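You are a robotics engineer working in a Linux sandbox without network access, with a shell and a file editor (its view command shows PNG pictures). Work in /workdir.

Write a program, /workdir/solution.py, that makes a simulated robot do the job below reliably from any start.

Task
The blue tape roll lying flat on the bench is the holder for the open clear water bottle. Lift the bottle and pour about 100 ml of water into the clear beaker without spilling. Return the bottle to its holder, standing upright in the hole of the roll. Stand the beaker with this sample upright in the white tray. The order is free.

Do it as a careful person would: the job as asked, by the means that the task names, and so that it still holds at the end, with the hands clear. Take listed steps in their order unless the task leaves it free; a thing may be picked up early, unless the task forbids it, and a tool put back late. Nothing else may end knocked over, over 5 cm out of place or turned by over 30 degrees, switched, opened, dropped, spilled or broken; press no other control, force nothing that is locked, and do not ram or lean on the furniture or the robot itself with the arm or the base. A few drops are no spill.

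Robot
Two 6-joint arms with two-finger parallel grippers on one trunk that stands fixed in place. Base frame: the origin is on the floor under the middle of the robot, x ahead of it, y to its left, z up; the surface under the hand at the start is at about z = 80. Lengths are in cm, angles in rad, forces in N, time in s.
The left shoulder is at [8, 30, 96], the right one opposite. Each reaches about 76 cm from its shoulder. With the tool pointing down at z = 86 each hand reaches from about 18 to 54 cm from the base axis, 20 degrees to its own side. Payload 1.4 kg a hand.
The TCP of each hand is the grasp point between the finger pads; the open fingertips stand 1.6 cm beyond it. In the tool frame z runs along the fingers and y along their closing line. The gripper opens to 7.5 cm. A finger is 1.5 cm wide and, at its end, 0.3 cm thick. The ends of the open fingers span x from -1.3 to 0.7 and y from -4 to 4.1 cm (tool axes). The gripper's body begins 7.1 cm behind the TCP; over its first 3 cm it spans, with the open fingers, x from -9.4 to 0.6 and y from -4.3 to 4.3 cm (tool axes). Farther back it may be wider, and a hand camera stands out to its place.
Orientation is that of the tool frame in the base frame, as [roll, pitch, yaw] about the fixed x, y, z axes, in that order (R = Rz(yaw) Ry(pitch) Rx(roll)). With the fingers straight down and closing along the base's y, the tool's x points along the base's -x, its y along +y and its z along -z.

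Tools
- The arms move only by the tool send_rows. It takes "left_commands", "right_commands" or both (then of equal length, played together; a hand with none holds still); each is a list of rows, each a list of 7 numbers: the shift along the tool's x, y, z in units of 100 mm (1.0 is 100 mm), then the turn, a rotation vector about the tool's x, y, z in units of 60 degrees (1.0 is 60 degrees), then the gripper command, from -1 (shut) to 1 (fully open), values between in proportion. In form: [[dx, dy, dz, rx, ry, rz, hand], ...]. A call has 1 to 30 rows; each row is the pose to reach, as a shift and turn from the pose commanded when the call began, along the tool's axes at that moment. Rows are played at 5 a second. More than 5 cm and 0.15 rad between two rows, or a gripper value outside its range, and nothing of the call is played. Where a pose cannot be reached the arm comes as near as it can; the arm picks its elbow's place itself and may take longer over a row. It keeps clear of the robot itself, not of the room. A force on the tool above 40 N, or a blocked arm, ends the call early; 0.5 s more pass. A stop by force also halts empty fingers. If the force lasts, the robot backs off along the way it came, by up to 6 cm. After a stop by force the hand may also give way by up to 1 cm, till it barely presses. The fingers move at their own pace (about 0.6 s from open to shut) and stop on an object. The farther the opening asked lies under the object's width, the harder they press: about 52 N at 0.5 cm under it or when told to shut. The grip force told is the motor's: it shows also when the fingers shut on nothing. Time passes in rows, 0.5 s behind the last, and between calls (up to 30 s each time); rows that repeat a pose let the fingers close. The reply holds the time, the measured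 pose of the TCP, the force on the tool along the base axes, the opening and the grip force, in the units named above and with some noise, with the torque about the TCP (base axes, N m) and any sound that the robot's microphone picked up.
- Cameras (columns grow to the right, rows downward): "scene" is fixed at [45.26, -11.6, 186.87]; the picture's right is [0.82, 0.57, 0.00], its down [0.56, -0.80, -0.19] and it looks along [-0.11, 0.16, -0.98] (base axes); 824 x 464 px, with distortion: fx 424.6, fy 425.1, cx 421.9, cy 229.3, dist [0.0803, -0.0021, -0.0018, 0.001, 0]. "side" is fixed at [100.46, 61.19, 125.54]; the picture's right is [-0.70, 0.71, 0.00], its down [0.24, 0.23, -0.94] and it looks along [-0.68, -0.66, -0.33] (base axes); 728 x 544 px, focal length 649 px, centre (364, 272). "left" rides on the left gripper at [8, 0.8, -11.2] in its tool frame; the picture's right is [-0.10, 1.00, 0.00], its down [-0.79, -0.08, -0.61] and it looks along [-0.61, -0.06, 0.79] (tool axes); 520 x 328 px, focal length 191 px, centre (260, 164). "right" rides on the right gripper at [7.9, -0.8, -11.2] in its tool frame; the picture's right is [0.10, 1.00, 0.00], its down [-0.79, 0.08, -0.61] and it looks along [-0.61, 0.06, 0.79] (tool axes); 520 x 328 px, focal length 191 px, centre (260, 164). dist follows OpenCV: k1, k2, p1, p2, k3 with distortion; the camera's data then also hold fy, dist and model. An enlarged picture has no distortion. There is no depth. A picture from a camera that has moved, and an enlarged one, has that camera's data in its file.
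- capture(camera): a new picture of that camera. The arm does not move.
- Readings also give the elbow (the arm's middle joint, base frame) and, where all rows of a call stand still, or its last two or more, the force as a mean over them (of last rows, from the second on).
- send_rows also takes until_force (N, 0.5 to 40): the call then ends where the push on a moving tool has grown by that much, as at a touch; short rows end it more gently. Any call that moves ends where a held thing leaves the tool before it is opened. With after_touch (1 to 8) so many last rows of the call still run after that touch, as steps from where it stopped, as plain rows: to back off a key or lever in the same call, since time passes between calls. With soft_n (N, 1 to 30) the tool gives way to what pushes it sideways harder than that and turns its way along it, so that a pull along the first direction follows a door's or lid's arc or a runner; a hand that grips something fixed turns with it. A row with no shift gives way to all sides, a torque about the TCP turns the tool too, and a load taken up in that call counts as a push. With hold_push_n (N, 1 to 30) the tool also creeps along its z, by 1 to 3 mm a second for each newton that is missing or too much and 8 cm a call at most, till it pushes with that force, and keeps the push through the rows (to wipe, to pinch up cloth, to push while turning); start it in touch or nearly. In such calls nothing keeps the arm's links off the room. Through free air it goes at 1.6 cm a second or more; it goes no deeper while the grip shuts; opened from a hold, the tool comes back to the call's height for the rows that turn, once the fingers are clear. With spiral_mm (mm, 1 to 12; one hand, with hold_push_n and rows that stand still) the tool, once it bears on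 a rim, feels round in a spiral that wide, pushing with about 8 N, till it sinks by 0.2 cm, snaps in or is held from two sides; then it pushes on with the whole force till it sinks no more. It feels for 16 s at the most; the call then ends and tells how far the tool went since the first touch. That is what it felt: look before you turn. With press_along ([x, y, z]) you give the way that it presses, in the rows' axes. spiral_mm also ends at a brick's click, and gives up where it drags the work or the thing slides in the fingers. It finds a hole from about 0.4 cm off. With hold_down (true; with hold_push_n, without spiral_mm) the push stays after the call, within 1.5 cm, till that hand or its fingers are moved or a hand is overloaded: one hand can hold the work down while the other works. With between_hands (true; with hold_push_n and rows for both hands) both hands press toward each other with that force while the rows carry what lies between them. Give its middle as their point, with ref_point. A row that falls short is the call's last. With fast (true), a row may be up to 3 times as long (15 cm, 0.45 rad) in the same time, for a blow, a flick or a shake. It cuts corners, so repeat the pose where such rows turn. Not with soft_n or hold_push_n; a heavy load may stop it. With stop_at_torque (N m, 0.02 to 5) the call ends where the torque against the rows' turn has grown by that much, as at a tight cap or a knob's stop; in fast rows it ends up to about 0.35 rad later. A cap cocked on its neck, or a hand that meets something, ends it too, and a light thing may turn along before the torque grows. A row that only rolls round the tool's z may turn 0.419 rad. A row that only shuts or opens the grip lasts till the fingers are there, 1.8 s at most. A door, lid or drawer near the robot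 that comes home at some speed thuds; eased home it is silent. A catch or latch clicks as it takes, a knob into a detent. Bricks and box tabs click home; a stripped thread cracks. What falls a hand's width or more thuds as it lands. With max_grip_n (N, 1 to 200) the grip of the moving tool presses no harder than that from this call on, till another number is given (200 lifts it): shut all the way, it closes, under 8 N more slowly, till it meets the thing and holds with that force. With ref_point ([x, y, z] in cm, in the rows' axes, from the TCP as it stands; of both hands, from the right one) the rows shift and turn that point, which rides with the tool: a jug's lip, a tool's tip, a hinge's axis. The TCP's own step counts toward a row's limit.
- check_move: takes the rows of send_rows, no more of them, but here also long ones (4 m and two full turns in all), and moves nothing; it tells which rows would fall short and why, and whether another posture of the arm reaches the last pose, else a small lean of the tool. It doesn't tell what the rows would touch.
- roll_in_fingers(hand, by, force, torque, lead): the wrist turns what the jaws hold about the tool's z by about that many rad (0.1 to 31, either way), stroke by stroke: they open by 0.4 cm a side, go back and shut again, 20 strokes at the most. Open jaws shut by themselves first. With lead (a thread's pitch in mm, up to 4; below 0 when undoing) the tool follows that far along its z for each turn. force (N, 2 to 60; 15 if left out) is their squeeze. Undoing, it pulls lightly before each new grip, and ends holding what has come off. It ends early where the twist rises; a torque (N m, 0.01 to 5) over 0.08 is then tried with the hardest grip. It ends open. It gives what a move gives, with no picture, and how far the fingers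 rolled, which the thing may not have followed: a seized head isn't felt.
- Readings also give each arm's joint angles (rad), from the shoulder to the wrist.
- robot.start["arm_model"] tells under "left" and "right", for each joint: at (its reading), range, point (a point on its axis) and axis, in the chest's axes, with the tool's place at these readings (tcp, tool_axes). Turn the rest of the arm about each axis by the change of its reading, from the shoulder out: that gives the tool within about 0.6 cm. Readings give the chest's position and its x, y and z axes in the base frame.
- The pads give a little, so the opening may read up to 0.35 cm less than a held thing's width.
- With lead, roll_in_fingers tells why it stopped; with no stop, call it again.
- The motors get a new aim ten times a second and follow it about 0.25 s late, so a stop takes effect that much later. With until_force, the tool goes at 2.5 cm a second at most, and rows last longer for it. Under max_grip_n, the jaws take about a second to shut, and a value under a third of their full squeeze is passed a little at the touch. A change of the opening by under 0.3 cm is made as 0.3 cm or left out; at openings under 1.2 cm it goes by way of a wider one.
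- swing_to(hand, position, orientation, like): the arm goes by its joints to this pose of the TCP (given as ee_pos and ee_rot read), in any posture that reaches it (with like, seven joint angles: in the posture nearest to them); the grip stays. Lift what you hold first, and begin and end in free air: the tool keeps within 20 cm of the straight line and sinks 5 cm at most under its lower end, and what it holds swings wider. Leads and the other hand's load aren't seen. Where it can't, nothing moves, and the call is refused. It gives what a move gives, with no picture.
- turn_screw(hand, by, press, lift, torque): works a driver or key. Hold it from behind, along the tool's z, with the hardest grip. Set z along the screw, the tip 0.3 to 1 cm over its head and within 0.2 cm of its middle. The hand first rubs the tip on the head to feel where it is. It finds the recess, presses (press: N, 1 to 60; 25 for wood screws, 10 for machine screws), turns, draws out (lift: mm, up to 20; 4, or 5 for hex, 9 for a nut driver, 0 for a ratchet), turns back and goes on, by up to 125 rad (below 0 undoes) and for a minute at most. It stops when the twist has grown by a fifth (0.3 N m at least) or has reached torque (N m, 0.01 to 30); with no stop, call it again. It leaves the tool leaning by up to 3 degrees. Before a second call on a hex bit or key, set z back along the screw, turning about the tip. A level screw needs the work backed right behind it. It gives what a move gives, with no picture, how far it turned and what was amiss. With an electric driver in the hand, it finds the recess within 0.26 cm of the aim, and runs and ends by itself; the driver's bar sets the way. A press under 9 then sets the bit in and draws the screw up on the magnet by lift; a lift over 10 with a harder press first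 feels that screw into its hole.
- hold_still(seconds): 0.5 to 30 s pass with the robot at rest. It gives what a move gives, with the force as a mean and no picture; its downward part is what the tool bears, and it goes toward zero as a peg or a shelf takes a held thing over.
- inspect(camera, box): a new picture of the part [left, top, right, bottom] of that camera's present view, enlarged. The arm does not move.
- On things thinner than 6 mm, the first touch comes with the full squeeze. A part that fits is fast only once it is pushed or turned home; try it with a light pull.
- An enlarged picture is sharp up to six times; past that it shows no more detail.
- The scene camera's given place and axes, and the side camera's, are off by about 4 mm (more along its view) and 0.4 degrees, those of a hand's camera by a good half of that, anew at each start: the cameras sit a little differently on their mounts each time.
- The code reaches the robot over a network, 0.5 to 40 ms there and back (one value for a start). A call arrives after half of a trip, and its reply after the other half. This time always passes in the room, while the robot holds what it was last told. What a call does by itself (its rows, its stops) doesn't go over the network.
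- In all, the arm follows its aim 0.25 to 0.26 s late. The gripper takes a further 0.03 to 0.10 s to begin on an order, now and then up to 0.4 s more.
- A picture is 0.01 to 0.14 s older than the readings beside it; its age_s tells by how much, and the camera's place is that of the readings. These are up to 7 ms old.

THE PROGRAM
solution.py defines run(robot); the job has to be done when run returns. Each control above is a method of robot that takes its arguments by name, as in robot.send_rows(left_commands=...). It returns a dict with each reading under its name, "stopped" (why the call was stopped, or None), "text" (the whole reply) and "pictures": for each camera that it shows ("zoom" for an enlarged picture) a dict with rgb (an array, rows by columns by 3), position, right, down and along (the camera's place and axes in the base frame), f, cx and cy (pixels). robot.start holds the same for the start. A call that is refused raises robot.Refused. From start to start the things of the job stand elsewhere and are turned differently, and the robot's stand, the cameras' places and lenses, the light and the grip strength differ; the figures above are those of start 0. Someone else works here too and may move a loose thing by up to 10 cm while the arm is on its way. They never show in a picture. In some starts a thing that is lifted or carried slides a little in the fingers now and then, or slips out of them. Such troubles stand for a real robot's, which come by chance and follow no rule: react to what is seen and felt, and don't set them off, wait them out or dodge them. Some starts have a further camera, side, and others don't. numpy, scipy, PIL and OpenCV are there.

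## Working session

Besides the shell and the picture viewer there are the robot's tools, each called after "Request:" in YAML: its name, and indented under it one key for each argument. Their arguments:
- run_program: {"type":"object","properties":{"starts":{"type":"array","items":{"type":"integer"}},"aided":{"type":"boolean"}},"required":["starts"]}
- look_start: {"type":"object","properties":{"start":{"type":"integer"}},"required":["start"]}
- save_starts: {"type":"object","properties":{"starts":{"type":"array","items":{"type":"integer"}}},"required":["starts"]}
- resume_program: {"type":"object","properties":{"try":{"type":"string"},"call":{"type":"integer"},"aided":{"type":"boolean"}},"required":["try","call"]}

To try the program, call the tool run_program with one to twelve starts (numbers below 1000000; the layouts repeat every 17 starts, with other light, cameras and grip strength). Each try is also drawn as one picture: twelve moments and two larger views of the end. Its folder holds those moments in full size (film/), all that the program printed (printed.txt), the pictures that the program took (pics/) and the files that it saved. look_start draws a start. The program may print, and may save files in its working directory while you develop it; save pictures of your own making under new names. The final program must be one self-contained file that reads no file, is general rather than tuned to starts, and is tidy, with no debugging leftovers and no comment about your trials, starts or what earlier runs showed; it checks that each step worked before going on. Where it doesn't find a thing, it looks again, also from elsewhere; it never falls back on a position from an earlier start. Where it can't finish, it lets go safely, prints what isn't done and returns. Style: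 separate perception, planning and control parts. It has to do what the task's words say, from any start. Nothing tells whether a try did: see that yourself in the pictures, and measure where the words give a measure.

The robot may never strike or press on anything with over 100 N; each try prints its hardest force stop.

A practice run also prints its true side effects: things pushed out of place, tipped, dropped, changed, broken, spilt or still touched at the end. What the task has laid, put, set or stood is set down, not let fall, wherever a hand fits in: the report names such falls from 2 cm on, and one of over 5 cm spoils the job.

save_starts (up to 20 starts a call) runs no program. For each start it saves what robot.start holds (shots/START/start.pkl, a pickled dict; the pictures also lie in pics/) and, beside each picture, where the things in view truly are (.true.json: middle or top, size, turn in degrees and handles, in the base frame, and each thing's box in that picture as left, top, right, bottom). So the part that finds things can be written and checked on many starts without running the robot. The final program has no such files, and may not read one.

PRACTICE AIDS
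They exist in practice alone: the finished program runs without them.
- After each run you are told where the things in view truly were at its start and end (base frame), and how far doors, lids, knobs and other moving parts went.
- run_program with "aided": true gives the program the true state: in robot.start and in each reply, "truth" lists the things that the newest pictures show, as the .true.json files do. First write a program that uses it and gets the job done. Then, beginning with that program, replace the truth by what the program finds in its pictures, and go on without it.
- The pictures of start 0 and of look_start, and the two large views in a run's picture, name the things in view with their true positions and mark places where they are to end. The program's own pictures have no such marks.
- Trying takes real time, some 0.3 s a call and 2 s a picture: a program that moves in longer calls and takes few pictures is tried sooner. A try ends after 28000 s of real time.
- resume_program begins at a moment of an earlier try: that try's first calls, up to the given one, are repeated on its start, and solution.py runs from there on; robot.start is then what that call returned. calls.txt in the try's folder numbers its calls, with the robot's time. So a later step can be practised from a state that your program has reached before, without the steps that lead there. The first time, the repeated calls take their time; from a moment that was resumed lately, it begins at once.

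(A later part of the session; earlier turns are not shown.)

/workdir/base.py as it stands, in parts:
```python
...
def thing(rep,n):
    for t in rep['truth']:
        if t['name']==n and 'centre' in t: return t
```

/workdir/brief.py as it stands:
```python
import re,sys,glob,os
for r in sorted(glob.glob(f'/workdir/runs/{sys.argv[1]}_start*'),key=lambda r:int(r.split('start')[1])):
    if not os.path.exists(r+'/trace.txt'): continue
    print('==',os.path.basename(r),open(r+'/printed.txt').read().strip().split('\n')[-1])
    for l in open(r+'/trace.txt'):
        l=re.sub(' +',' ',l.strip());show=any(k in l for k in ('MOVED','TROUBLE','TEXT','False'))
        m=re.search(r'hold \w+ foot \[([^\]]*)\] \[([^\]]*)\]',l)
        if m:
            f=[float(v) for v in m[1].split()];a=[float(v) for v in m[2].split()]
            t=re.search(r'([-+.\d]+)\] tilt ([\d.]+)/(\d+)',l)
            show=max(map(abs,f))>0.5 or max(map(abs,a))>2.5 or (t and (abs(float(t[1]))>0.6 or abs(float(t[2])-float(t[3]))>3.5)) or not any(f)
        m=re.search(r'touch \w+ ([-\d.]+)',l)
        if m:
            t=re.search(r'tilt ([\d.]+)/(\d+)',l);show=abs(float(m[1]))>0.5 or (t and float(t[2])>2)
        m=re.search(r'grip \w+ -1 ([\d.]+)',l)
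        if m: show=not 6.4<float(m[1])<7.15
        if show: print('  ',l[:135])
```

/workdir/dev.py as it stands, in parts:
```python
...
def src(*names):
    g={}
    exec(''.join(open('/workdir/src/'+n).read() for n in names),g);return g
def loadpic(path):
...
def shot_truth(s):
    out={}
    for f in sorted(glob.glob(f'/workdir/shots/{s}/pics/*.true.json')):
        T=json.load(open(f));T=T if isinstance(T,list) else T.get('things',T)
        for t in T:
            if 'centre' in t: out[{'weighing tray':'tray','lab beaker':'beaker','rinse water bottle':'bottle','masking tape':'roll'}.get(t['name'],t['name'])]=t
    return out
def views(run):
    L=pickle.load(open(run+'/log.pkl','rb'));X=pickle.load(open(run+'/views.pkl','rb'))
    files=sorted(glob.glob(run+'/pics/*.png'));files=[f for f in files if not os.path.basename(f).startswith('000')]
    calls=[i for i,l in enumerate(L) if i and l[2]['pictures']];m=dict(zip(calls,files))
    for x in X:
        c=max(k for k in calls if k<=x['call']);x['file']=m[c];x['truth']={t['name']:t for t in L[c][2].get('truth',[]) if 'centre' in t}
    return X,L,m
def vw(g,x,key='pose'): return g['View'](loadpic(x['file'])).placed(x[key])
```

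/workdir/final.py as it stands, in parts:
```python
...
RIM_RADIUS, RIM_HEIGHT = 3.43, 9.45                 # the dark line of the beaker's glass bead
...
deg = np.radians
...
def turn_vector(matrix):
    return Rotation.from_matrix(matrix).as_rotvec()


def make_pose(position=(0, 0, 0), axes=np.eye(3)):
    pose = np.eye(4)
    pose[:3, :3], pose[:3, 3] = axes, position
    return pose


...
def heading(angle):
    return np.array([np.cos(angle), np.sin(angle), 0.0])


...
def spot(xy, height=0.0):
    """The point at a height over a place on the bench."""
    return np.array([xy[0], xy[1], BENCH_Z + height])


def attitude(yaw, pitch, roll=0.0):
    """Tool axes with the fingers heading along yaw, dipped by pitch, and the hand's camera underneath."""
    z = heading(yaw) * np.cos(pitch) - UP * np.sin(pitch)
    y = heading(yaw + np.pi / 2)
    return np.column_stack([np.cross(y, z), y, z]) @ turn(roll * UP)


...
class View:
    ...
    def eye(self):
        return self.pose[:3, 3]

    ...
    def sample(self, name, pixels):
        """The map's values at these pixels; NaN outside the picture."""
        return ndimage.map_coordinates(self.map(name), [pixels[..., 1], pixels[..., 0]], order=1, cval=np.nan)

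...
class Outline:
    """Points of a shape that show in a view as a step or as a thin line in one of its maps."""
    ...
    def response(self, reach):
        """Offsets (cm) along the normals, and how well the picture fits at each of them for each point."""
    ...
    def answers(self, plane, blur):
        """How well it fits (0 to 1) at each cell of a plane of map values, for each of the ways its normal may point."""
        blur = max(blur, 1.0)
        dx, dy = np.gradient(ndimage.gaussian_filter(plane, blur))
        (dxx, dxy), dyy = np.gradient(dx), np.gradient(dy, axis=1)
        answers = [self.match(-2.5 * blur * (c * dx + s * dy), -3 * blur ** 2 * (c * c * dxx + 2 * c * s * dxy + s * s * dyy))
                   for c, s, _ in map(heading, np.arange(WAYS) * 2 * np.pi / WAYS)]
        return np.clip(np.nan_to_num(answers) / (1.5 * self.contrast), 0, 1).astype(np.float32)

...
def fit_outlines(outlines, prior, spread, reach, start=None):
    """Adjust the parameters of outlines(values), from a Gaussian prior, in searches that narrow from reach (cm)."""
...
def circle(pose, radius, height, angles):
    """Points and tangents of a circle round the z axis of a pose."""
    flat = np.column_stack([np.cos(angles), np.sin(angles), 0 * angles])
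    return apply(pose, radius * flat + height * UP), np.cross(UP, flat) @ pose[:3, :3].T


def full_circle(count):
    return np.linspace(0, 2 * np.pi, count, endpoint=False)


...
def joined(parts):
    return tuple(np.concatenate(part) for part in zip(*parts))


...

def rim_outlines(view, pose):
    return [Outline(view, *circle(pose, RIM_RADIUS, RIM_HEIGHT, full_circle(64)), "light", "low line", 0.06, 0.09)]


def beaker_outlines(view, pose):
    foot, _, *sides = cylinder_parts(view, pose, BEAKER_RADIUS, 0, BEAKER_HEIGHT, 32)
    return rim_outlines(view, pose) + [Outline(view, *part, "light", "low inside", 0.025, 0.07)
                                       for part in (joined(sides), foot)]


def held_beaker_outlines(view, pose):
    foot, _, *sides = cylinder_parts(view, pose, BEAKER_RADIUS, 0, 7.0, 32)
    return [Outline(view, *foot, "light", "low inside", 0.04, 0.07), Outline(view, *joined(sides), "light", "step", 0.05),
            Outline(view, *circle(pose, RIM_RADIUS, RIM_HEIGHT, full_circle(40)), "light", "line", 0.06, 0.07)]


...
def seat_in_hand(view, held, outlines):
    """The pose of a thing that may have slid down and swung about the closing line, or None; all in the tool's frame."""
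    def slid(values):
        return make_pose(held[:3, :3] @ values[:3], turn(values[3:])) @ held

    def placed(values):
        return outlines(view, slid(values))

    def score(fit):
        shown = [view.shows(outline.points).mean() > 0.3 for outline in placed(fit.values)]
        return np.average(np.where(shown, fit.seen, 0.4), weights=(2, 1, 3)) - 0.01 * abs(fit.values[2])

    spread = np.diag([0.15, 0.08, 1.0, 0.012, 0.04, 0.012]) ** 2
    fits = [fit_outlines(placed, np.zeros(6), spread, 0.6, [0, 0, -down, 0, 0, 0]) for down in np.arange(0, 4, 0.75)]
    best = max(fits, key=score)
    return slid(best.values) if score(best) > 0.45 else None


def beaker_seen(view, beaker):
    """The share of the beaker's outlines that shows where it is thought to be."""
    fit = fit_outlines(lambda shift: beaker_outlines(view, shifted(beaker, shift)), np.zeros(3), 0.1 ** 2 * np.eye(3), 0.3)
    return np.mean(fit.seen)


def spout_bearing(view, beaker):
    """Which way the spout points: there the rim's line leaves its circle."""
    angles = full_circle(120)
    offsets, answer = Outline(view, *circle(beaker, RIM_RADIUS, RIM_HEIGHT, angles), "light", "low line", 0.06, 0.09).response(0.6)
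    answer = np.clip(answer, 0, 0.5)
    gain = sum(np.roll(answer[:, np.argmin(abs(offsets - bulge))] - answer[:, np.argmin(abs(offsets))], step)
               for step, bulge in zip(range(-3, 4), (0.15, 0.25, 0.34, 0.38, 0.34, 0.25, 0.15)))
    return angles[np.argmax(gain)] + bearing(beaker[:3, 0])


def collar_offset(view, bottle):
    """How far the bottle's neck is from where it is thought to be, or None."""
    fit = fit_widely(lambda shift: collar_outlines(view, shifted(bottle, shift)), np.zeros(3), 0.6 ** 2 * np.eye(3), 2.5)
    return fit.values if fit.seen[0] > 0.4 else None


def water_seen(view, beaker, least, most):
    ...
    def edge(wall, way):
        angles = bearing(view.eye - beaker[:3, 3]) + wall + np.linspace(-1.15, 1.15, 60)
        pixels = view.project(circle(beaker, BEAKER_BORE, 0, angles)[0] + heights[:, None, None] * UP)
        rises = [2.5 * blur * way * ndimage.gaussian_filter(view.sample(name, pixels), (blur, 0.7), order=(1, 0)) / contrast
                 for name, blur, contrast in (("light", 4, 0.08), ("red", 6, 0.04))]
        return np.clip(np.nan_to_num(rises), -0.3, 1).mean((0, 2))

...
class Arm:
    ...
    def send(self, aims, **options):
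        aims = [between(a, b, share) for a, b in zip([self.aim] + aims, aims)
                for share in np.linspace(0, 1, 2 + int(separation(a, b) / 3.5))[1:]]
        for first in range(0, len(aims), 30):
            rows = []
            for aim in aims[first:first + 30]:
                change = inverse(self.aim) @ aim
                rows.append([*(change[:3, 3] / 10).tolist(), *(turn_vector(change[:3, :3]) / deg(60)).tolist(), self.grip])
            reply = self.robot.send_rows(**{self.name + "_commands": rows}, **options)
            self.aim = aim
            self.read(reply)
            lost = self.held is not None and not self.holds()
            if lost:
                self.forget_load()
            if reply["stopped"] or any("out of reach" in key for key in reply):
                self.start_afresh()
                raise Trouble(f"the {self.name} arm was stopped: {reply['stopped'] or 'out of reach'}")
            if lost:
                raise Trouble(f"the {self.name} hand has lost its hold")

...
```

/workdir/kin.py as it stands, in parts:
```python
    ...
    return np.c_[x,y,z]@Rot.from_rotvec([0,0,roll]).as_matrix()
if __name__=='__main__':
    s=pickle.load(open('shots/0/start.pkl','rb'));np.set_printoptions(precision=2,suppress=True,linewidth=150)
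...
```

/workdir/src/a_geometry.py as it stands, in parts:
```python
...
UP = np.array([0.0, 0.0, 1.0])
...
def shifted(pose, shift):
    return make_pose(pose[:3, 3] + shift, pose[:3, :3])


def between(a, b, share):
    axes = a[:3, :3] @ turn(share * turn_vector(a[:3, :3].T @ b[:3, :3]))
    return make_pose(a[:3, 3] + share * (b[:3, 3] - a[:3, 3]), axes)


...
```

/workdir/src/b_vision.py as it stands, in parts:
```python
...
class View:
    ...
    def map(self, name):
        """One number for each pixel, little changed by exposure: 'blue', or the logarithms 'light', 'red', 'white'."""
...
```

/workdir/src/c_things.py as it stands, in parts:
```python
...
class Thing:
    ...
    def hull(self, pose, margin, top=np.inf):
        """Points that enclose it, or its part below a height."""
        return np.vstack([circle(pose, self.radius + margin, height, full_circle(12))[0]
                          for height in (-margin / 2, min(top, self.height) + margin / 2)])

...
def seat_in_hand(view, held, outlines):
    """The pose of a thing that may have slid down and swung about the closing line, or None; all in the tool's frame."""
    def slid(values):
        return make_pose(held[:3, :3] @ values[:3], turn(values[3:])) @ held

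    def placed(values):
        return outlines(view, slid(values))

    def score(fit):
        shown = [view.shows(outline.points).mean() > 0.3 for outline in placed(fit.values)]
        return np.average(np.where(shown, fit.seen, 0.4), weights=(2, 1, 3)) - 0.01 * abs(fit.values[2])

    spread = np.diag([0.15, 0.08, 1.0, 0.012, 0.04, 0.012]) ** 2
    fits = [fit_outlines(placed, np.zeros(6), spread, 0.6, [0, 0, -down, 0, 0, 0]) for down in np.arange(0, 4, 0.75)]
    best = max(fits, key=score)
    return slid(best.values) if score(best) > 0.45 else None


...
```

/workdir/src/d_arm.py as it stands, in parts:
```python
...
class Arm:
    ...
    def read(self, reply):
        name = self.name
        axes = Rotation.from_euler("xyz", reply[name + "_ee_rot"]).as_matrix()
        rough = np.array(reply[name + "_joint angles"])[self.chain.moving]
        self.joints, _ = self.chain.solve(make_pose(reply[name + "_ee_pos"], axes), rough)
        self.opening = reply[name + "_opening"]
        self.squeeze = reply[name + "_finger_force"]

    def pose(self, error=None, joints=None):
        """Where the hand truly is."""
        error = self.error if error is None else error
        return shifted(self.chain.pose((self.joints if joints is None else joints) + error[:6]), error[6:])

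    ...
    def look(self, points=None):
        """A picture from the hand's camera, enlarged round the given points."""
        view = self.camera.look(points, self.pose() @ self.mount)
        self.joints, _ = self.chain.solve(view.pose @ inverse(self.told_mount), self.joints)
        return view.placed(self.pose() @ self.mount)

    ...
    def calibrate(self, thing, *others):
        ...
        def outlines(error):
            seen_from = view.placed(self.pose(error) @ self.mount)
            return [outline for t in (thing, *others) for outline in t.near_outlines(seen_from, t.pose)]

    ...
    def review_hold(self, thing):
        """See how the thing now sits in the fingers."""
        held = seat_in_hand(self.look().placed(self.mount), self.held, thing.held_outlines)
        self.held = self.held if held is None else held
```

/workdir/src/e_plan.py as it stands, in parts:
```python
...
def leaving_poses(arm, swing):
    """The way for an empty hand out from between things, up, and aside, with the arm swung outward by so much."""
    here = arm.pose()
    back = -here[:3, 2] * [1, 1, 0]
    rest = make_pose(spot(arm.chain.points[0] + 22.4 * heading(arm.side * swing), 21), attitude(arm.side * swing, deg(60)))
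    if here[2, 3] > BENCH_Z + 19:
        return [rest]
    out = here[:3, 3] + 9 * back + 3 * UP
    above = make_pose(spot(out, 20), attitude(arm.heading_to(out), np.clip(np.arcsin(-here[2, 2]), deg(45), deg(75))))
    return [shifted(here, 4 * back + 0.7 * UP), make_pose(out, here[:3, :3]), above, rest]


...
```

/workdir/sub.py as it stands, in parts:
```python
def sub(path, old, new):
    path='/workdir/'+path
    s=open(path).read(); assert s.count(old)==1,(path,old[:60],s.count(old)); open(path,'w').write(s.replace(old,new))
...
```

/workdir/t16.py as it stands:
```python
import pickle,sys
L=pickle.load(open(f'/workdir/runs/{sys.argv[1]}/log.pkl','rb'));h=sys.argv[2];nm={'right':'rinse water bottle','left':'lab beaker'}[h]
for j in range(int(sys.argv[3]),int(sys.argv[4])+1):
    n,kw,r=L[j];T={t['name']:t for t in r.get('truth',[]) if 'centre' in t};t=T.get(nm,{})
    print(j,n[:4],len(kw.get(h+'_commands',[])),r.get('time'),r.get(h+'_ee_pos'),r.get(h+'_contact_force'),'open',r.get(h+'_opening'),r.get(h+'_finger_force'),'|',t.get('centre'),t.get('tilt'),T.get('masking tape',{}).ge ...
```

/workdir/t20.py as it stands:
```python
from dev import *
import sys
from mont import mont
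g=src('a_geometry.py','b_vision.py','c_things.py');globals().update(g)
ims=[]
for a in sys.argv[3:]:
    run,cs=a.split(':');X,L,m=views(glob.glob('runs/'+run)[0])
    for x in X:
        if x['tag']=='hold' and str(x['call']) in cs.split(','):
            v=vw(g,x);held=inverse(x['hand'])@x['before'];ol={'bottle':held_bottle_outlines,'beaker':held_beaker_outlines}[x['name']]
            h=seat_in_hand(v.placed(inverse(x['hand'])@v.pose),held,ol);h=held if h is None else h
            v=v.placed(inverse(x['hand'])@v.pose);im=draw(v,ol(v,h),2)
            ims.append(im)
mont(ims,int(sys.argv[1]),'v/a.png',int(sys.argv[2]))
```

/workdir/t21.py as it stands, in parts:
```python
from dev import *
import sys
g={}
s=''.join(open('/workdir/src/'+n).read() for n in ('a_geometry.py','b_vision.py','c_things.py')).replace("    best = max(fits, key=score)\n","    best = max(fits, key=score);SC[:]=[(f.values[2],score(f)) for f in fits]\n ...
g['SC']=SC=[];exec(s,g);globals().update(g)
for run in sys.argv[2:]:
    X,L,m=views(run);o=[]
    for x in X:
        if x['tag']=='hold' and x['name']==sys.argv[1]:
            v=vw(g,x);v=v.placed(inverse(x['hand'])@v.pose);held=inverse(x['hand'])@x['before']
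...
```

```bash
cd /workdir && python3 brief.py 017; sed -n '/INJECT hidden/,/release right/p' runs/017_start21/trace.txt | cut -c1-170; grep "pour t" runs/017_start20/trace.txt | tail -8 | cut -c1-120; grep "pour t" runs/017_start22/trace.txt | tail -6 | cut -c1-120; sed -n '/release right/,$p' runs/017_start21/trace.txt | grep -v "scene\|cal " | cut -c1-150
```

```text
== 017_start20 Done, with 94 ml in the beaker.
   [18] TROUBLE the bottle has been moved
   [96] cal right tape roll False [0.04 0.03] reach 1.43 [ 0.02 -0.25 0.3 -3.78 0.85 1.56] [-1.12 -0.03 1.52] d [0. 0. 0.]
   [98] cal right tape roll False [0.04 0.04] reach 1.62 [ 0.02 -0.25 0.3 -3.78 0.85 1.56] [-1.1 -0.22 1.39] d [0. 0. 0.]
   [98] TROUBLE the right hand does not see the tape roll where it stood
   [168] TROUBLE the tray has been moved
== 017_start21 Done, with 95 ml in the beaker.
   [19] TROUBLE the bottle has been moved
   [96] cal right tape roll False [0.03 0.03] reach 1.27 [-0.09 0.22 0.01 0.45 -1.69 -2.85] [-0.63 -0.42 -0.08] d [0. 0. 0.]
   [98] cal right tape roll False [0.04 0.08] reach 1.59 [-0.09 0.22 0.01 0.45 -1.69 -2.85] [-0.64 -0.48 -0.13] d [0. 0. 0.]
   [98] TROUBLE the right hand does not see the tape roll where it stood
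   [159] hold beaker foot [0. 0. 0.] [0. 0. 0.] W 1.92 open 6.9 vs[+0.27 +0.01 +0.26] tilt 1.9/1
   [160] TROUBLE the left arm was stopped: stopped in row 5 (left hand): the held thing left the tool; the commanded pose is now the measu
   [188] TROUBLE the left arm was stopped: stopped in row 6 (left hand): the held thing left the tool; the commanded pose is now the measu
   [232] hold beaker foot [0. 0. 0.] [0. 0. 0.] W 1.68 open 6.9 vs[-0.09 +0.33 -0.26] tilt 0.4/3
== 017_start22 Done, with 94 ml in the beaker.
   [18] TROUBLE the bottle has been moved
   [102] cal right tape roll False [0.02 0. ] reach 1.27 [-0.18 -0.11 -0.09 -0.59 2.49 1.42] [ 0.1 -0.91 0.27] d [0. 0. 0.]
   [106] cal right tape roll False [0.12 0.04] reach 1.42 [-0.18 -0.11 -0.09 -0.59 2.49 1.42] [ 0.03 -0.98 0.19] d [0. 0. 0.]
   [106] TROUBLE the right hand does not see the tape roll where it stood
   [177] TROUBLE the tray has been moved
[110] INJECT hidden
[112] cal right tape roll True [1.   0.93] reach 1.82 [-0.08  0.32  0.14  0.33 -1.69 -2.98] [-0.57 -0.33 -0.33] d [ 0.05  0.1  -0.13]
[113] cal right tape roll True [1.   0.93] reach 0.68 [-0.07  0.34  0.17  0.25 -1.6  -3.02] [-0.56 -0.32 -0.35] d [ 0.01  0.02 -0.03]
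[115] hold bottle foot [ 0.01  0.   -0.02] [ 0.04 -0.13  0.  ] W 1.27 open 6.62 vs[-0.14 -0.17 -0.13] tilt 0.3/1
[118] cal right tape roll True [0.65 0.63] reach 1.1 [-0.08  0.23  0.23  0.23 -1.97 -2.8 ] [-0.63 -0.15 -0.22] d [-0.06  0.06  0.06]
[122] cal right tape roll True [0.62 0.62] reach 0.68 [-0.07  0.22  0.23  0.31 -1.96 -2.8 ] [-0.64 -0.14 -0.24] d [-0.02  0.01 -0.  ]
[124] cal right tape roll True [0.62 0.62] reach 0.67 [-0.07  0.22  0.22  0.36 -1.94 -2.82] [-0.65 -0.14 -0.24] d [-0.01 -0.    0.01]
[129] cal right tape roll True [0.65 0.64] reach 0.68 [-0.07  0.22  0.21  0.21 -1.95 -2.86] [-0.59 -0.12 -0.19] d [0.07 0.01 0.01]
[133] touch right -0.11 vs[-0.10 +0.03 -0.11] tilt 0.7/0
[133] release right [ 43.29 -18.91  79.89] open 6.62 t 182.2
[76] pour t 98.4 79.0 [ 0.35 -0.02 -0.26] None 0.0 W 2.2 vs[-0.29 -0.44 +0.05] tilt 79.0/80
[78] pour t 101.5 81.2 [ 0.35 -0.09 -0.27] None 0.0 W 2.2 vs[-0.31 -0.37 +0.02] tilt 81.3/82
[80] pour t 104.6 83.4 [ 0.29 -0.05 -0.29] None 0.0 W 2.2 vs[-0.29 -0.34 +0.02] tilt 83.3/84
[82] pour t 107.8 85.6 [ 0.23 -0.04 -0.3 ] None 0.0 W 2.21 vs[-0.29 -0.34 +0.00] tilt 85.7/87
[84] pour t 110.9 87.8 [ 0.2   0.03 -0.35] 47.6 47.6 W 1.74 vs[-0.35 -0.38 +0.01] tilt 88.0/89
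[86] pour t 114.0 89.8 [ 0.16  0.06 -0.33] 74.32 74.32 W 1.48 vs[-0.27 -0.41 +0.01] tilt 89.8/91
[88] pour t 117.0 90.8 [ 0.11  0.1  -0.31] None 74.32 W 1.48 vs[-0.33 -0.43 +0.06] tilt 90.7/92
[90] pour t 122.7 90.8 [ 0.23  0.04 -0.1 ] 93.52 93.52 W 1.29 vs[-0.30 -0.50 -0.08] tilt 55.9/57
[85] pour t 110.1 83.4 [-0.09 -0.49 -0.42] None 0.0 W 2.41 vs[+0.43 -0.95 +0.08] tilt 83.5/84
[87] pour t 113.3 85.6 [-0.15 -0.5  -0.42] None 0.0 W 2.41 vs[+0.45 -0.93 +0.07] tilt 85.4/86
[89] pour t 116.4 87.8 [-0.15 -0.53 -0.41] 53.44 53.44 W 1.88 vs[+0.48 -0.88 -0.03] tilt 88.0/88
[91] pour t 119.6 89.4 [-0.18 -0.49 -0.38] 78.49 78.49 W 1.64 vs[+0.37 -0.90 -0.04] tilt 89.2/90
[93] pour t 122.6 90.2 [-0.16 -0.47 -0.39] 95.19 95.19 W 1.47 vs[+0.40 -0.90 -0.04] tilt 90.2/91
[95] pour t 128.1 90.2 [-0.22 -0.37 -0.47] 94.36 94.36 W 1.48 vs[+0.54 -1.12 +0.08] tilt 55.9/56
[133] release right [ 43.29 -18.91  79.89] open 6.62 t 182.2
[134] grip right 1 7.5 0.1
[137] spout 231.0 232.0
[137] yaw left -1.05 off 35.0
[152] grip left -1 6.97 23.1
[155] hold beaker foot [0.01 0.12 0.08] [ 0.28  0.72 -0.01] W 2.03 open 6.97 vs[+0.09 +0.14 +0.17] tilt 0.6/0
[157] hold beaker foot [-0.05 -0.01 -0.02] [-0.27  1.18 -0.01] W 1.73 open 6.97 vs[+0.09 +0.09 +0.22] tilt 2.4/1
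[159] hold beaker foot [0. 0. 0.] [0. 0. 0.] W 1.92 open 6.9 vs[+0.27 +0.01 +0.26] tilt 1.9/1
[159] INJECT tray
[159] yaw left -30.41 off -25.0
[160] STOP stopped in row 5 (left hand): the held thing left the tool; the commanded pose is now the measured one
[160] TROUBLE the left arm was stopped: stopped in row 5 (left hand): the held thing left the tool; the commanded pose is now the measured one
[162] grip left 1 7.5 0.1
[169] WORK ['the beaker is not in the tray'] t 233.5
[170] spout 213.0 210.0
[170] yaw left -20.39 off 15.0
[184] grip left -1 6.9 22.3
[187] hold beaker foot [0.13 0.06 0.14] [ 0.22  0.32 -0.  ] W 2.03 open 6.9 vs[+0.10 -0.04 +0.26] tilt 0.2/1
[188] STOP stopped in row 6 (left hand): the held thing left the tool; the commanded pose is now the measured one
[188] TROUBLE the left arm was stopped: stopped in row 6 (left hand): the held thing left the tool; the commanded pose is now the measured one
[190] grip left 1 7.5 0.1
[197] WORK ['the beaker is not in the tray'] t 269.3
[198] spout 201.0 201.0
[198] yaw left -29.94 off 5.0
[222] grip left -1 6.9 23.7
[225] hold beaker foot [-0.32  0.05 -0.2 ] [ 0.34  2.2  -0.01] W 2.03 open 6.9 vs[+0.01 +0.29 -0.14] tilt 1.8/0
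[227] hold beaker foot [-0.03 -0.02  0.01] [-0.04 -0.05  0.  ] W 1.69 open 6.9 vs[-0.04 +0.17 -0.07] tilt 2.3/0
[229] hold beaker foot [0.   0.04 0.02] [ 0.03 -0.32 -0.  ] W 1.67 open 6.9 vs[+0.10 +0.18 -0.10] tilt 2.1/0
[229] yaw left -10.75 off 0.0
[232] hold beaker foot [0. 0. 0.] [0. 0. 0.] W 1.68 open 6.9 vs[-0.09 +0.33 -0.26] tilt 0.4/3
[241] touch left -0.09 vs[-0.24 -0.10 -0.14] tilt 1.0/0
[241] release left [42.14 22.96 80.31] open 6.9 t 313.1
[242] grip left 1 7.5 0.1
```

```bash
cd /workdir && python3 t16.py 017_start21 left 151 163 | cut -c1-200;  python3 t16.py 017_start21 left 183 190 | cut -c1-200; python3 t21.py beaker runs/017*; python3 t20.py 3 640 017_start21:155,157,159,187,229,232
```

```text
151 send 8 207.7 [42.49, 2.07, 88.76] [-3.0, 2.1, -0.1] open 7.5 0.1 | [43.1, 2.9, 84.7] 0  [] 
152 send 7 209.9 [42.52, 2.05, 88.78] [-2.3, 1.5, 2.4] open 6.97 23.1 | [43.1, 3.0, 84.8] 0  [] 
153 send 6 211.6 [42.67, 2.02, 89.21] [0.2, -1.4, -3.4] open 6.97 23.6 | [43.2, 3.0, 85.0] 0  [] 
154 send 4 213.0 [42.67, 2.11, 90.72] [-0.5, 0.0, -4.8] open 6.97 23.9 | [43.2, 3.0, 86.5] 0  [] 
155 capt 0 None None None open None None | [43.2, 3.0, 86.5] 0  [] 
156 send 6 214.9 [42.45, 2.21, 92.65] [0.5, 0.8, -4.5] open 6.97 24.1 | [43.0, 3.2, 88.4] 1  [] 
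157 capt 0 None None None open None None | [43.0, 3.2, 88.4] 1  [] 
158 send 8 217.7 [42.47, 2.21, 95.79] [0.2, 0.6, -4.6] open 6.9 23.4 | [42.9, 3.2, 91.5] 1  [] 
159 capt 0 None None None open None None | [42.9, 3.2, 91.5] 1  [] 
160 send 21 219.7 [42.35, 3.88, 98.09] [0.4, -1.2, -0.4] open 4.9 0.1 | [43.5, 3.2, 84.7] 0  [] stopped in row 5 (left hand): the held thing left the tool; the commanded pose is now the measured one
161 send 0 220.4 [42.34, 3.85, 98.05] [-0.1, -0.5, 0.1] open 3.29 0.0 | [43.5, 3.2, 84.7] 0  [] 
162 send 7 222.6 [42.35, 3.86, 98.05] [-0.1, -0.9, 0.4] open 7.5 0.1 | [43.5, 3.2, 84.7] 0  [] 
163 send 30 229.2 [31.37, 20.0, 102.3] [-0.5, -1.0, -0.8] open 7.5 0.0 | [43.5, 3.2, 84.7] 0  [] 
183 send 7 247.8 [43.19, 2.48, 88.76] [-3.2, 2.8, 0.3] open 7.5 0.0 | [43.5, 3.2, 84.7] 0  [] 
184 send 7 250.1 [43.22, 2.46, 88.77] [-2.5, 2.1, 2.0] open 6.9 22.3 | [43.6, 3.4, 84.7] 0  [] 
185 send 6 252.0 [43.36, 2.45, 89.36] [3.1, -2.9, -4.6] open 6.9 21.7 | [43.6, 3.3, 85.1] 0  [] 
186 send 4 253.3 [43.35, 2.42, 90.81] [0.0, -0.3, -4.7] open 6.9 22.7 | [43.7, 3.3, 86.6] 1  [] 
187 capt 0 None None None open None None | [43.7, 3.3, 86.6] 1  [] 
188 send 6 256.6 [43.76, 2.1, 94.29] [-1.1, 0.5, -1.1] open 2.92 0.2 | [43.8, 3.5, 84.7] 0  [] stopped in row 6 (left hand): the held thing left the tool; the commanded pose is now the measured one
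189 send 0 257.4 [43.81, 2.15, 94.29] [-1.5, -0.2, 0.0] open 1.33 0.0 | [43.8, 3.5, 84.7] 0  [] 
190 send 7 259.8 [43.75, 2.07, 94.3] [-0.8, 0.4, -0.5] open 7.5 0.1 | [43.8, 3.5, 84.7] 0  [] 
017_start20 156:+0.1(0.63)/-4.0(0.32) 158:+0.0(0.67)/-3.0(0.33) 160:+0.0(0.56)/-4.0(0.48) 164:+0.0(0.54)/-3.8(0.37) 177:+0.0(0.54)/-4.2(0.44)
017_start21 155:+0.1(0.51)/-4.0(0.23) 157:-0.0(0.55)/-3.1(0.25) 159:-0.1(0.43)/-3.8(0.32) 187:+0.1(0.64)/-3.6(0.31) 225:-0.2(0.65)/-2.5(0.37) 227:+0.0(0.68)/-2.8(0.39) 229:+0.0(0.67)/-3.6(0.48) 232:-0.0(0.43)/-4.0(0.40)
017_start22 166:+0.2(0.63)/-4.0(0.37) 168:-0.0(0.80)/-2.9(0.42) 170:-0.0(0.70)/-3.7(0.41) 173:+0.1(0.68)/-4.0(0.36) 185:-0.0(0.68)/-4.0(0.35)
```

View /workdir/v/a.png

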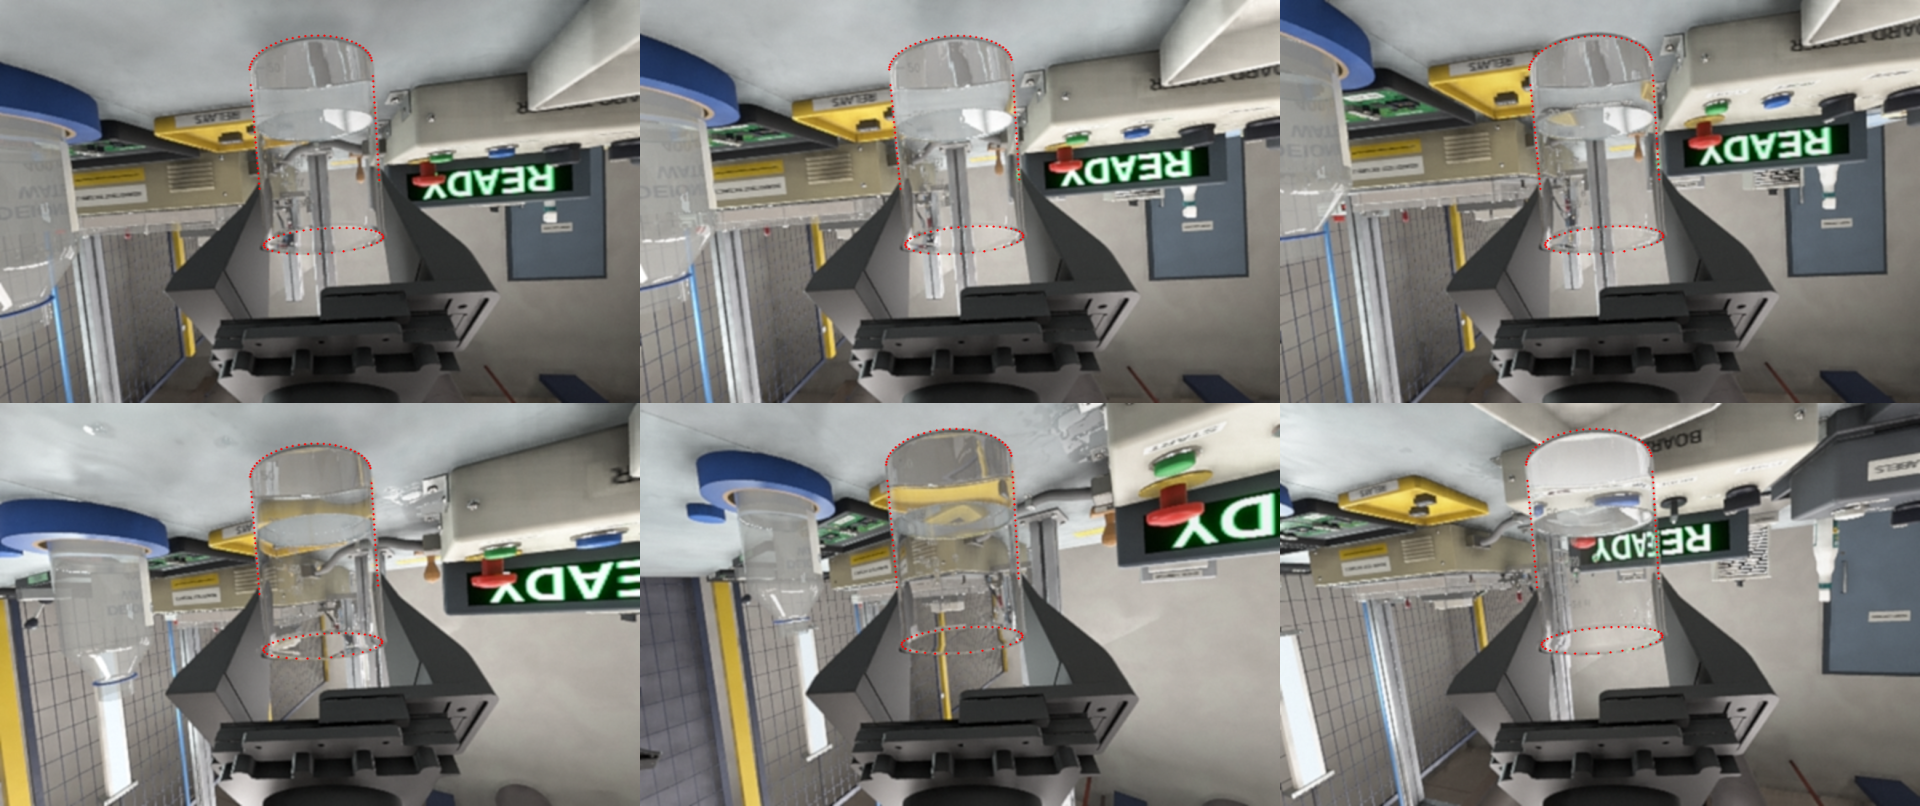

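```bash
cd /workdir && python3 - <<'E'
from sub import *
between('src/d_arm.py','        held = seat_in_hand(self.look()','        self.held = self.held if','''        view = self.look(thing.hull(shifted(self.pose() @ self.held, -0.5 * UP), 1.5))
        held = seat_in_hand(view.placed(self.mount), self.held, thing.held_outlines)
''')
E
cat > t22.py <<'E'
from dev import *
import sys
from multiprocessing import Pool
S=''.join(open('/workdir/src/'+n).read() for n in ('a_geometry.py','b_vision.py','c_things.py')).replace("    best = max(fits, key=score)\n","    best = max(fits, key=score);SC[:]=[(f.values[2],score(f)) for f in fits]\n")
V={'base':[],
'pen':[('- 0.01 * abs','- 0.02 * abs')],
'piv':[('- 0.01 * abs','- 0.02 * abs'),("[0, 0, -down, 0, 0, 0]) for down in np.arange(0, 4, 0.75)]","[0, 0, -down, 0, p, 0]) for down in np.arange(0, 4, 0.75) for p in (-.06,0,.06)]")],
'wide':[('- 0.01 * abs','- 0.02 * abs'),('[0.15, 0.08, 1.0, 0.012, 0.04, 0.012]','[0.25, 0.1, 2.0, 0.015, 0.04, 0.012]')],
}
def job(a):
    k,run=a;s=S
    for o,n in V[k]:
        assert o in s,o;s=s.replace(o,n)
    g={'SC':[]};exec(s,g);X,L,m=views(run);out=[]
    for x in X:
        if x['tag']=='hold':
            T=x['truth'].get({'bottle':'rinse water bottle','beaker':'lab beaker'}[x['name']])
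            if not T: continue
            v=vw(g,x);v=v.placed(g['inverse'](x['hand'])@v.pose);held=g['inverse'](x['hand'])@x['before']
            h=g['seat_in_hand'](v,held,g['held_'+x['name']+'_outlines']);P=x['hand']@(held if h is None else h)
            dz=g['apply'](P,[0,0,{'bottle':8.4,'beaker':4.75}[x['name']]])[2]-T['centre'][2]
            b=max(g['SC'],key=lambda s:s[1]);r=max([s[1] for s in g['SC'] if abs(s[0]-b[0])>1.0],default=0)
            out.append((run[5:],x['call'],x['name'],h is None,dz,b[0],b[1],b[1]-r,np.degrees(np.arccos(min(1,P[2,2])))-T['tilt']))
    return out
if __name__=='__main__':
  for k in sys.argv[1].split(','):
    R=sum(Pool(8).map(job,[(k,r) for r in sys.argv[2:] if os.path.exists(r+'/views.pkl')]),[])
    print('==',k,len(R),'tilt rms',[round(float(np.sqrt(np.mean([r[8]**2 for r in R if r[2]==n]))),2) for n in ('bottle','beaker')])
    for r in R:
        if r[3] or abs(r[4])>0.6 or r[7]<0.1 or r[5]<-0.9: print('  ',*[round(float(v),2) if isinstance(v,float) else v for v in r])
E
nproc; time python3 t22.py base,pen,piv,wide runs/01[567]_start*
```

```text
2
== base 167 tilt rms [0.83, 1.62]
   015_start15 40 bottle False 0.21 -1.18 0.47 0.04 -0.32
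   015_start4 117 beaker False 0.17 -3.05 0.6 0.17 -1.06
   015_start4 123 beaker False -0.14 -0.44 0.6 0.05 -1.64
   015_start7 116 beaker False -0.6 -0.1 0.67 0.22 -3.78
   016_start0 32 bottle False 0.46 -3.1 0.53 0.06 4.07
   016_start0 110 bottle False -0.01 -0.97 0.81 0.46 0.28
   016_start1 139 beaker False -0.19 -0.06 0.58 0.04 0.2
   017_start20 160 beaker False 0.33 0.02 0.56 0.08 0.69
   017_start20 177 beaker False -0.13 0.0 0.54 0.1 -1.72
   017_start21 159 beaker True 0.26 -0.08 0.43 0.11 0.93
   017_start21 232 beaker True -0.26 -0.04 0.43 0.02 -2.59
== pen 167 tilt rms [0.83, 1.62]
   015_start15 40 bottle False 0.21 -1.18 0.46 0.03 -0.32
   015_start4 117 beaker False 0.17 -3.05 0.57 0.15 -1.06
   015_start4 123 beaker False -0.14 -0.44 0.6 0.06 -1.64
   015_start7 116 beaker False -0.6 -0.1 0.66 0.25 -3.78
   016_start0 32 bottle False 0.46 -3.1 0.5 0.03 4.07
   016_start0 110 bottle False -0.01 -0.97 0.8 0.48 0.28
   016_start1 139 beaker False -0.19 -0.06 0.58 0.07 0.2
   017_start21 159 beaker True 0.26 -0.08 0.43 0.14 0.93
   017_start21 232 beaker True -0.26 -0.04 0.43 0.06 -2.59
== piv 167 tilt rms [0.83, 1.64]
   015_start15 40 bottle False 0.31 -1.07 0.54 0.03 -0.21
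   015_start4 117 beaker False 0.17 -3.05 0.57 0.09 -1.06
   015_start4 123 beaker False -0.13 -0.42 0.6 0.06 -1.66
   015_start7 116 beaker False -0.6 -0.1 0.66 0.24 -3.78
   016_start0 32 bottle False 0.46 -3.1 0.5 0.02 4.07
   016_start0 110 bottle False -0.01 -0.97 0.8 0.46 0.18
   017_start21 159 beaker True 0.26 -0.08 0.43 0.13 0.93
   017_start21 232 beaker True -0.26 -0.04 0.45 0.08 -2.59
== wide 167 tilt rms [0.72, 1.63]
   015_start15 40 bottle False 0.24 -1.15 0.52 0.1 -0.75
   015_start4 117 beaker False 0.15 -3.07 0.59 0.11 -1.3
   015_start4 123 beaker False -0.11 -0.41 0.59 0.04 -1.09
   016_start0 32 bottle False 0.09 -3.45 0.55 0.06 3.0
   016_start0 110 bottle False -0.01 -0.97 0.8 0.49 0.28
   017_start21 159 beaker True 0.26 -0.06 0.43 0.1 0.93
real	1m9.282s
user	2m14.714s
sys	0m1.870s
```

```bash
cd /workdir && python3 - <<'E'
from sub import *
sub('src/c_things.py','- 0.01 * abs','- 0.015 * abs')
sub('src/c_things.py','[0.15, 0.08, 1.0, 0.012, 0.04, 0.012]','[0.25, 0.1, 2.0, 0.015, 0.04, 0.012]')
sub('src/b_vision.py','"""How well it fits (0 to 1) at each cell of a plane of map values, for each of the ways its normal may point."""','"""How well it fits (0 to 1) at each cell of a plane of map values, for each way that its normal may point."""')
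sub('src/b_vision.py','''-2.5 * blur * (c * dx + s * dy), -3 * blur ** 2''','''-2.5 * blur * (c * dx + s * dy),
                              -3 * blur ** 2''')
sub('src/c_things.py','''    return [Outline(view, *foot, "light", "low inside", 0.04, 0.07), Outline(view, *joined(sides), "light", "step", 0.05),''','''    return [Outline(view, *foot, "light", "low inside", 0.04, 0.07),
            Outline(view, *joined(sides), "light", "step", 0.05),''')
sub('src/c_things.py','''"""The pose of a thing that may have slid down and swung about the closing line, or None; all in the tool's frame."""''','''"""The pose, in the tool's frame, of a thing that may have slid down and swung about the closing line, or None."""''')
sub('src/c_things.py','''    fit = fit_outlines(lambda shift: beaker_outlines(view, shifted(beaker, shift)), np.zeros(3), 0.1 ** 2 * np.eye(3), 0.3)''','''    fit = fit_outlines(lambda shift: beaker_outlines(view, shifted(beaker, shift)), np.zeros(3),
                       0.1 ** 2 * np.eye(3), 0.3)''')
sub('src/c_things.py','''    offsets, answer = Outline(view, *circle(beaker, RIM_RADIUS, RIM_HEIGHT, angles), "light", "low line", 0.06, 0.09).response(0.6)''','''    offsets, answer = rim_outlines(view, beaker, len(angles))[0].response(0.6)''')
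sub('src/c_things.py','''def rim_outlines(view, pose):
    return [Outline(view, *circle(pose, RIM_RADIUS, RIM_HEIGHT, full_circle(64)), "light", "low line", 0.06, 0.09)]''','''def rim_outlines(view, pose, count=64):
    return [Outline(view, *circle(pose, RIM_RADIUS, RIM_HEIGHT, full_circle(count)), "light", "low line", 0.06, 0.09)]''')
sub('src/c_things.py','''shifted(bottle, shift)), np.zeros(3), 0.6 ** 2 * np.eye(3), 2.5)''','''shifted(bottle, shift)), np.zeros(3),
                     0.6 ** 2 * np.eye(3), 2.5)''')
sub('src/c_things.py','''        rises = [2.5 * blur * way * ndimage.gaussian_filter(view.sample(name, pixels), (blur, 0.7), order=(1, 0)) / contrast
                 for name, blur, contrast in (("light", 4, 0.08), ("red", 6, 0.04))]
        return np.clip(np.nan_to_num(rises), -0.3, 1).mean((0, 2))''','''        rises = [ndimage.gaussian_filter(view.sample(name, pixels), (blur, 0.7), order=(1, 0)) * blur / contrast
                 for name, blur, contrast in (("light", 4, 0.08), ("red", 6, 0.04))]
        return np.clip(2.5 * way * np.nan_to_num(rises), -0.3, 1).mean((0, 2))''')
sub('src/d_arm.py','''                rows.append([*(change[:3, 3] / 10).tolist(), *(turn_vector(change[:3, :3]) / deg(60)).tolist(), self.grip])''','''                rows.append(np.r_[change[:3, 3] / 10, turn_vector(change[:3, :3]) / deg(60), self.grip].tolist())''')
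sub('src/e_plan.py','''    rest = make_pose(spot(arm.chain.points[0] + 22.4 * heading(arm.side * swing), 21), attitude(arm.side * swing, deg(60)))''','''    yaw = arm.side * swing
    rest = make_pose(spot(arm.chain.points[0] + 22.4 * heading(yaw), 21), attitude(yaw, deg(60)))''')
E
awk 'length>120{print FILENAME": "FNR": "$0}' src/*.py; ./mk.sh; python3 -m pyflakes final.py 2>&1 | head; python3 - <<'E'
import re
s=open('/workdir/final.py').read()
names=set(re.findall(r'\b[A-Z][A-Z_]{2,}\b',s))|set(re.findall(r'def (\w+)',s))
print([n for n in names if len(re.findall(r'\b'+n+r'\b',s))<2])
E
```

```text
1296 final.py
python3.13: No module named pyflakes
['run', 'ROLL_HOLE_RADIUS']
```

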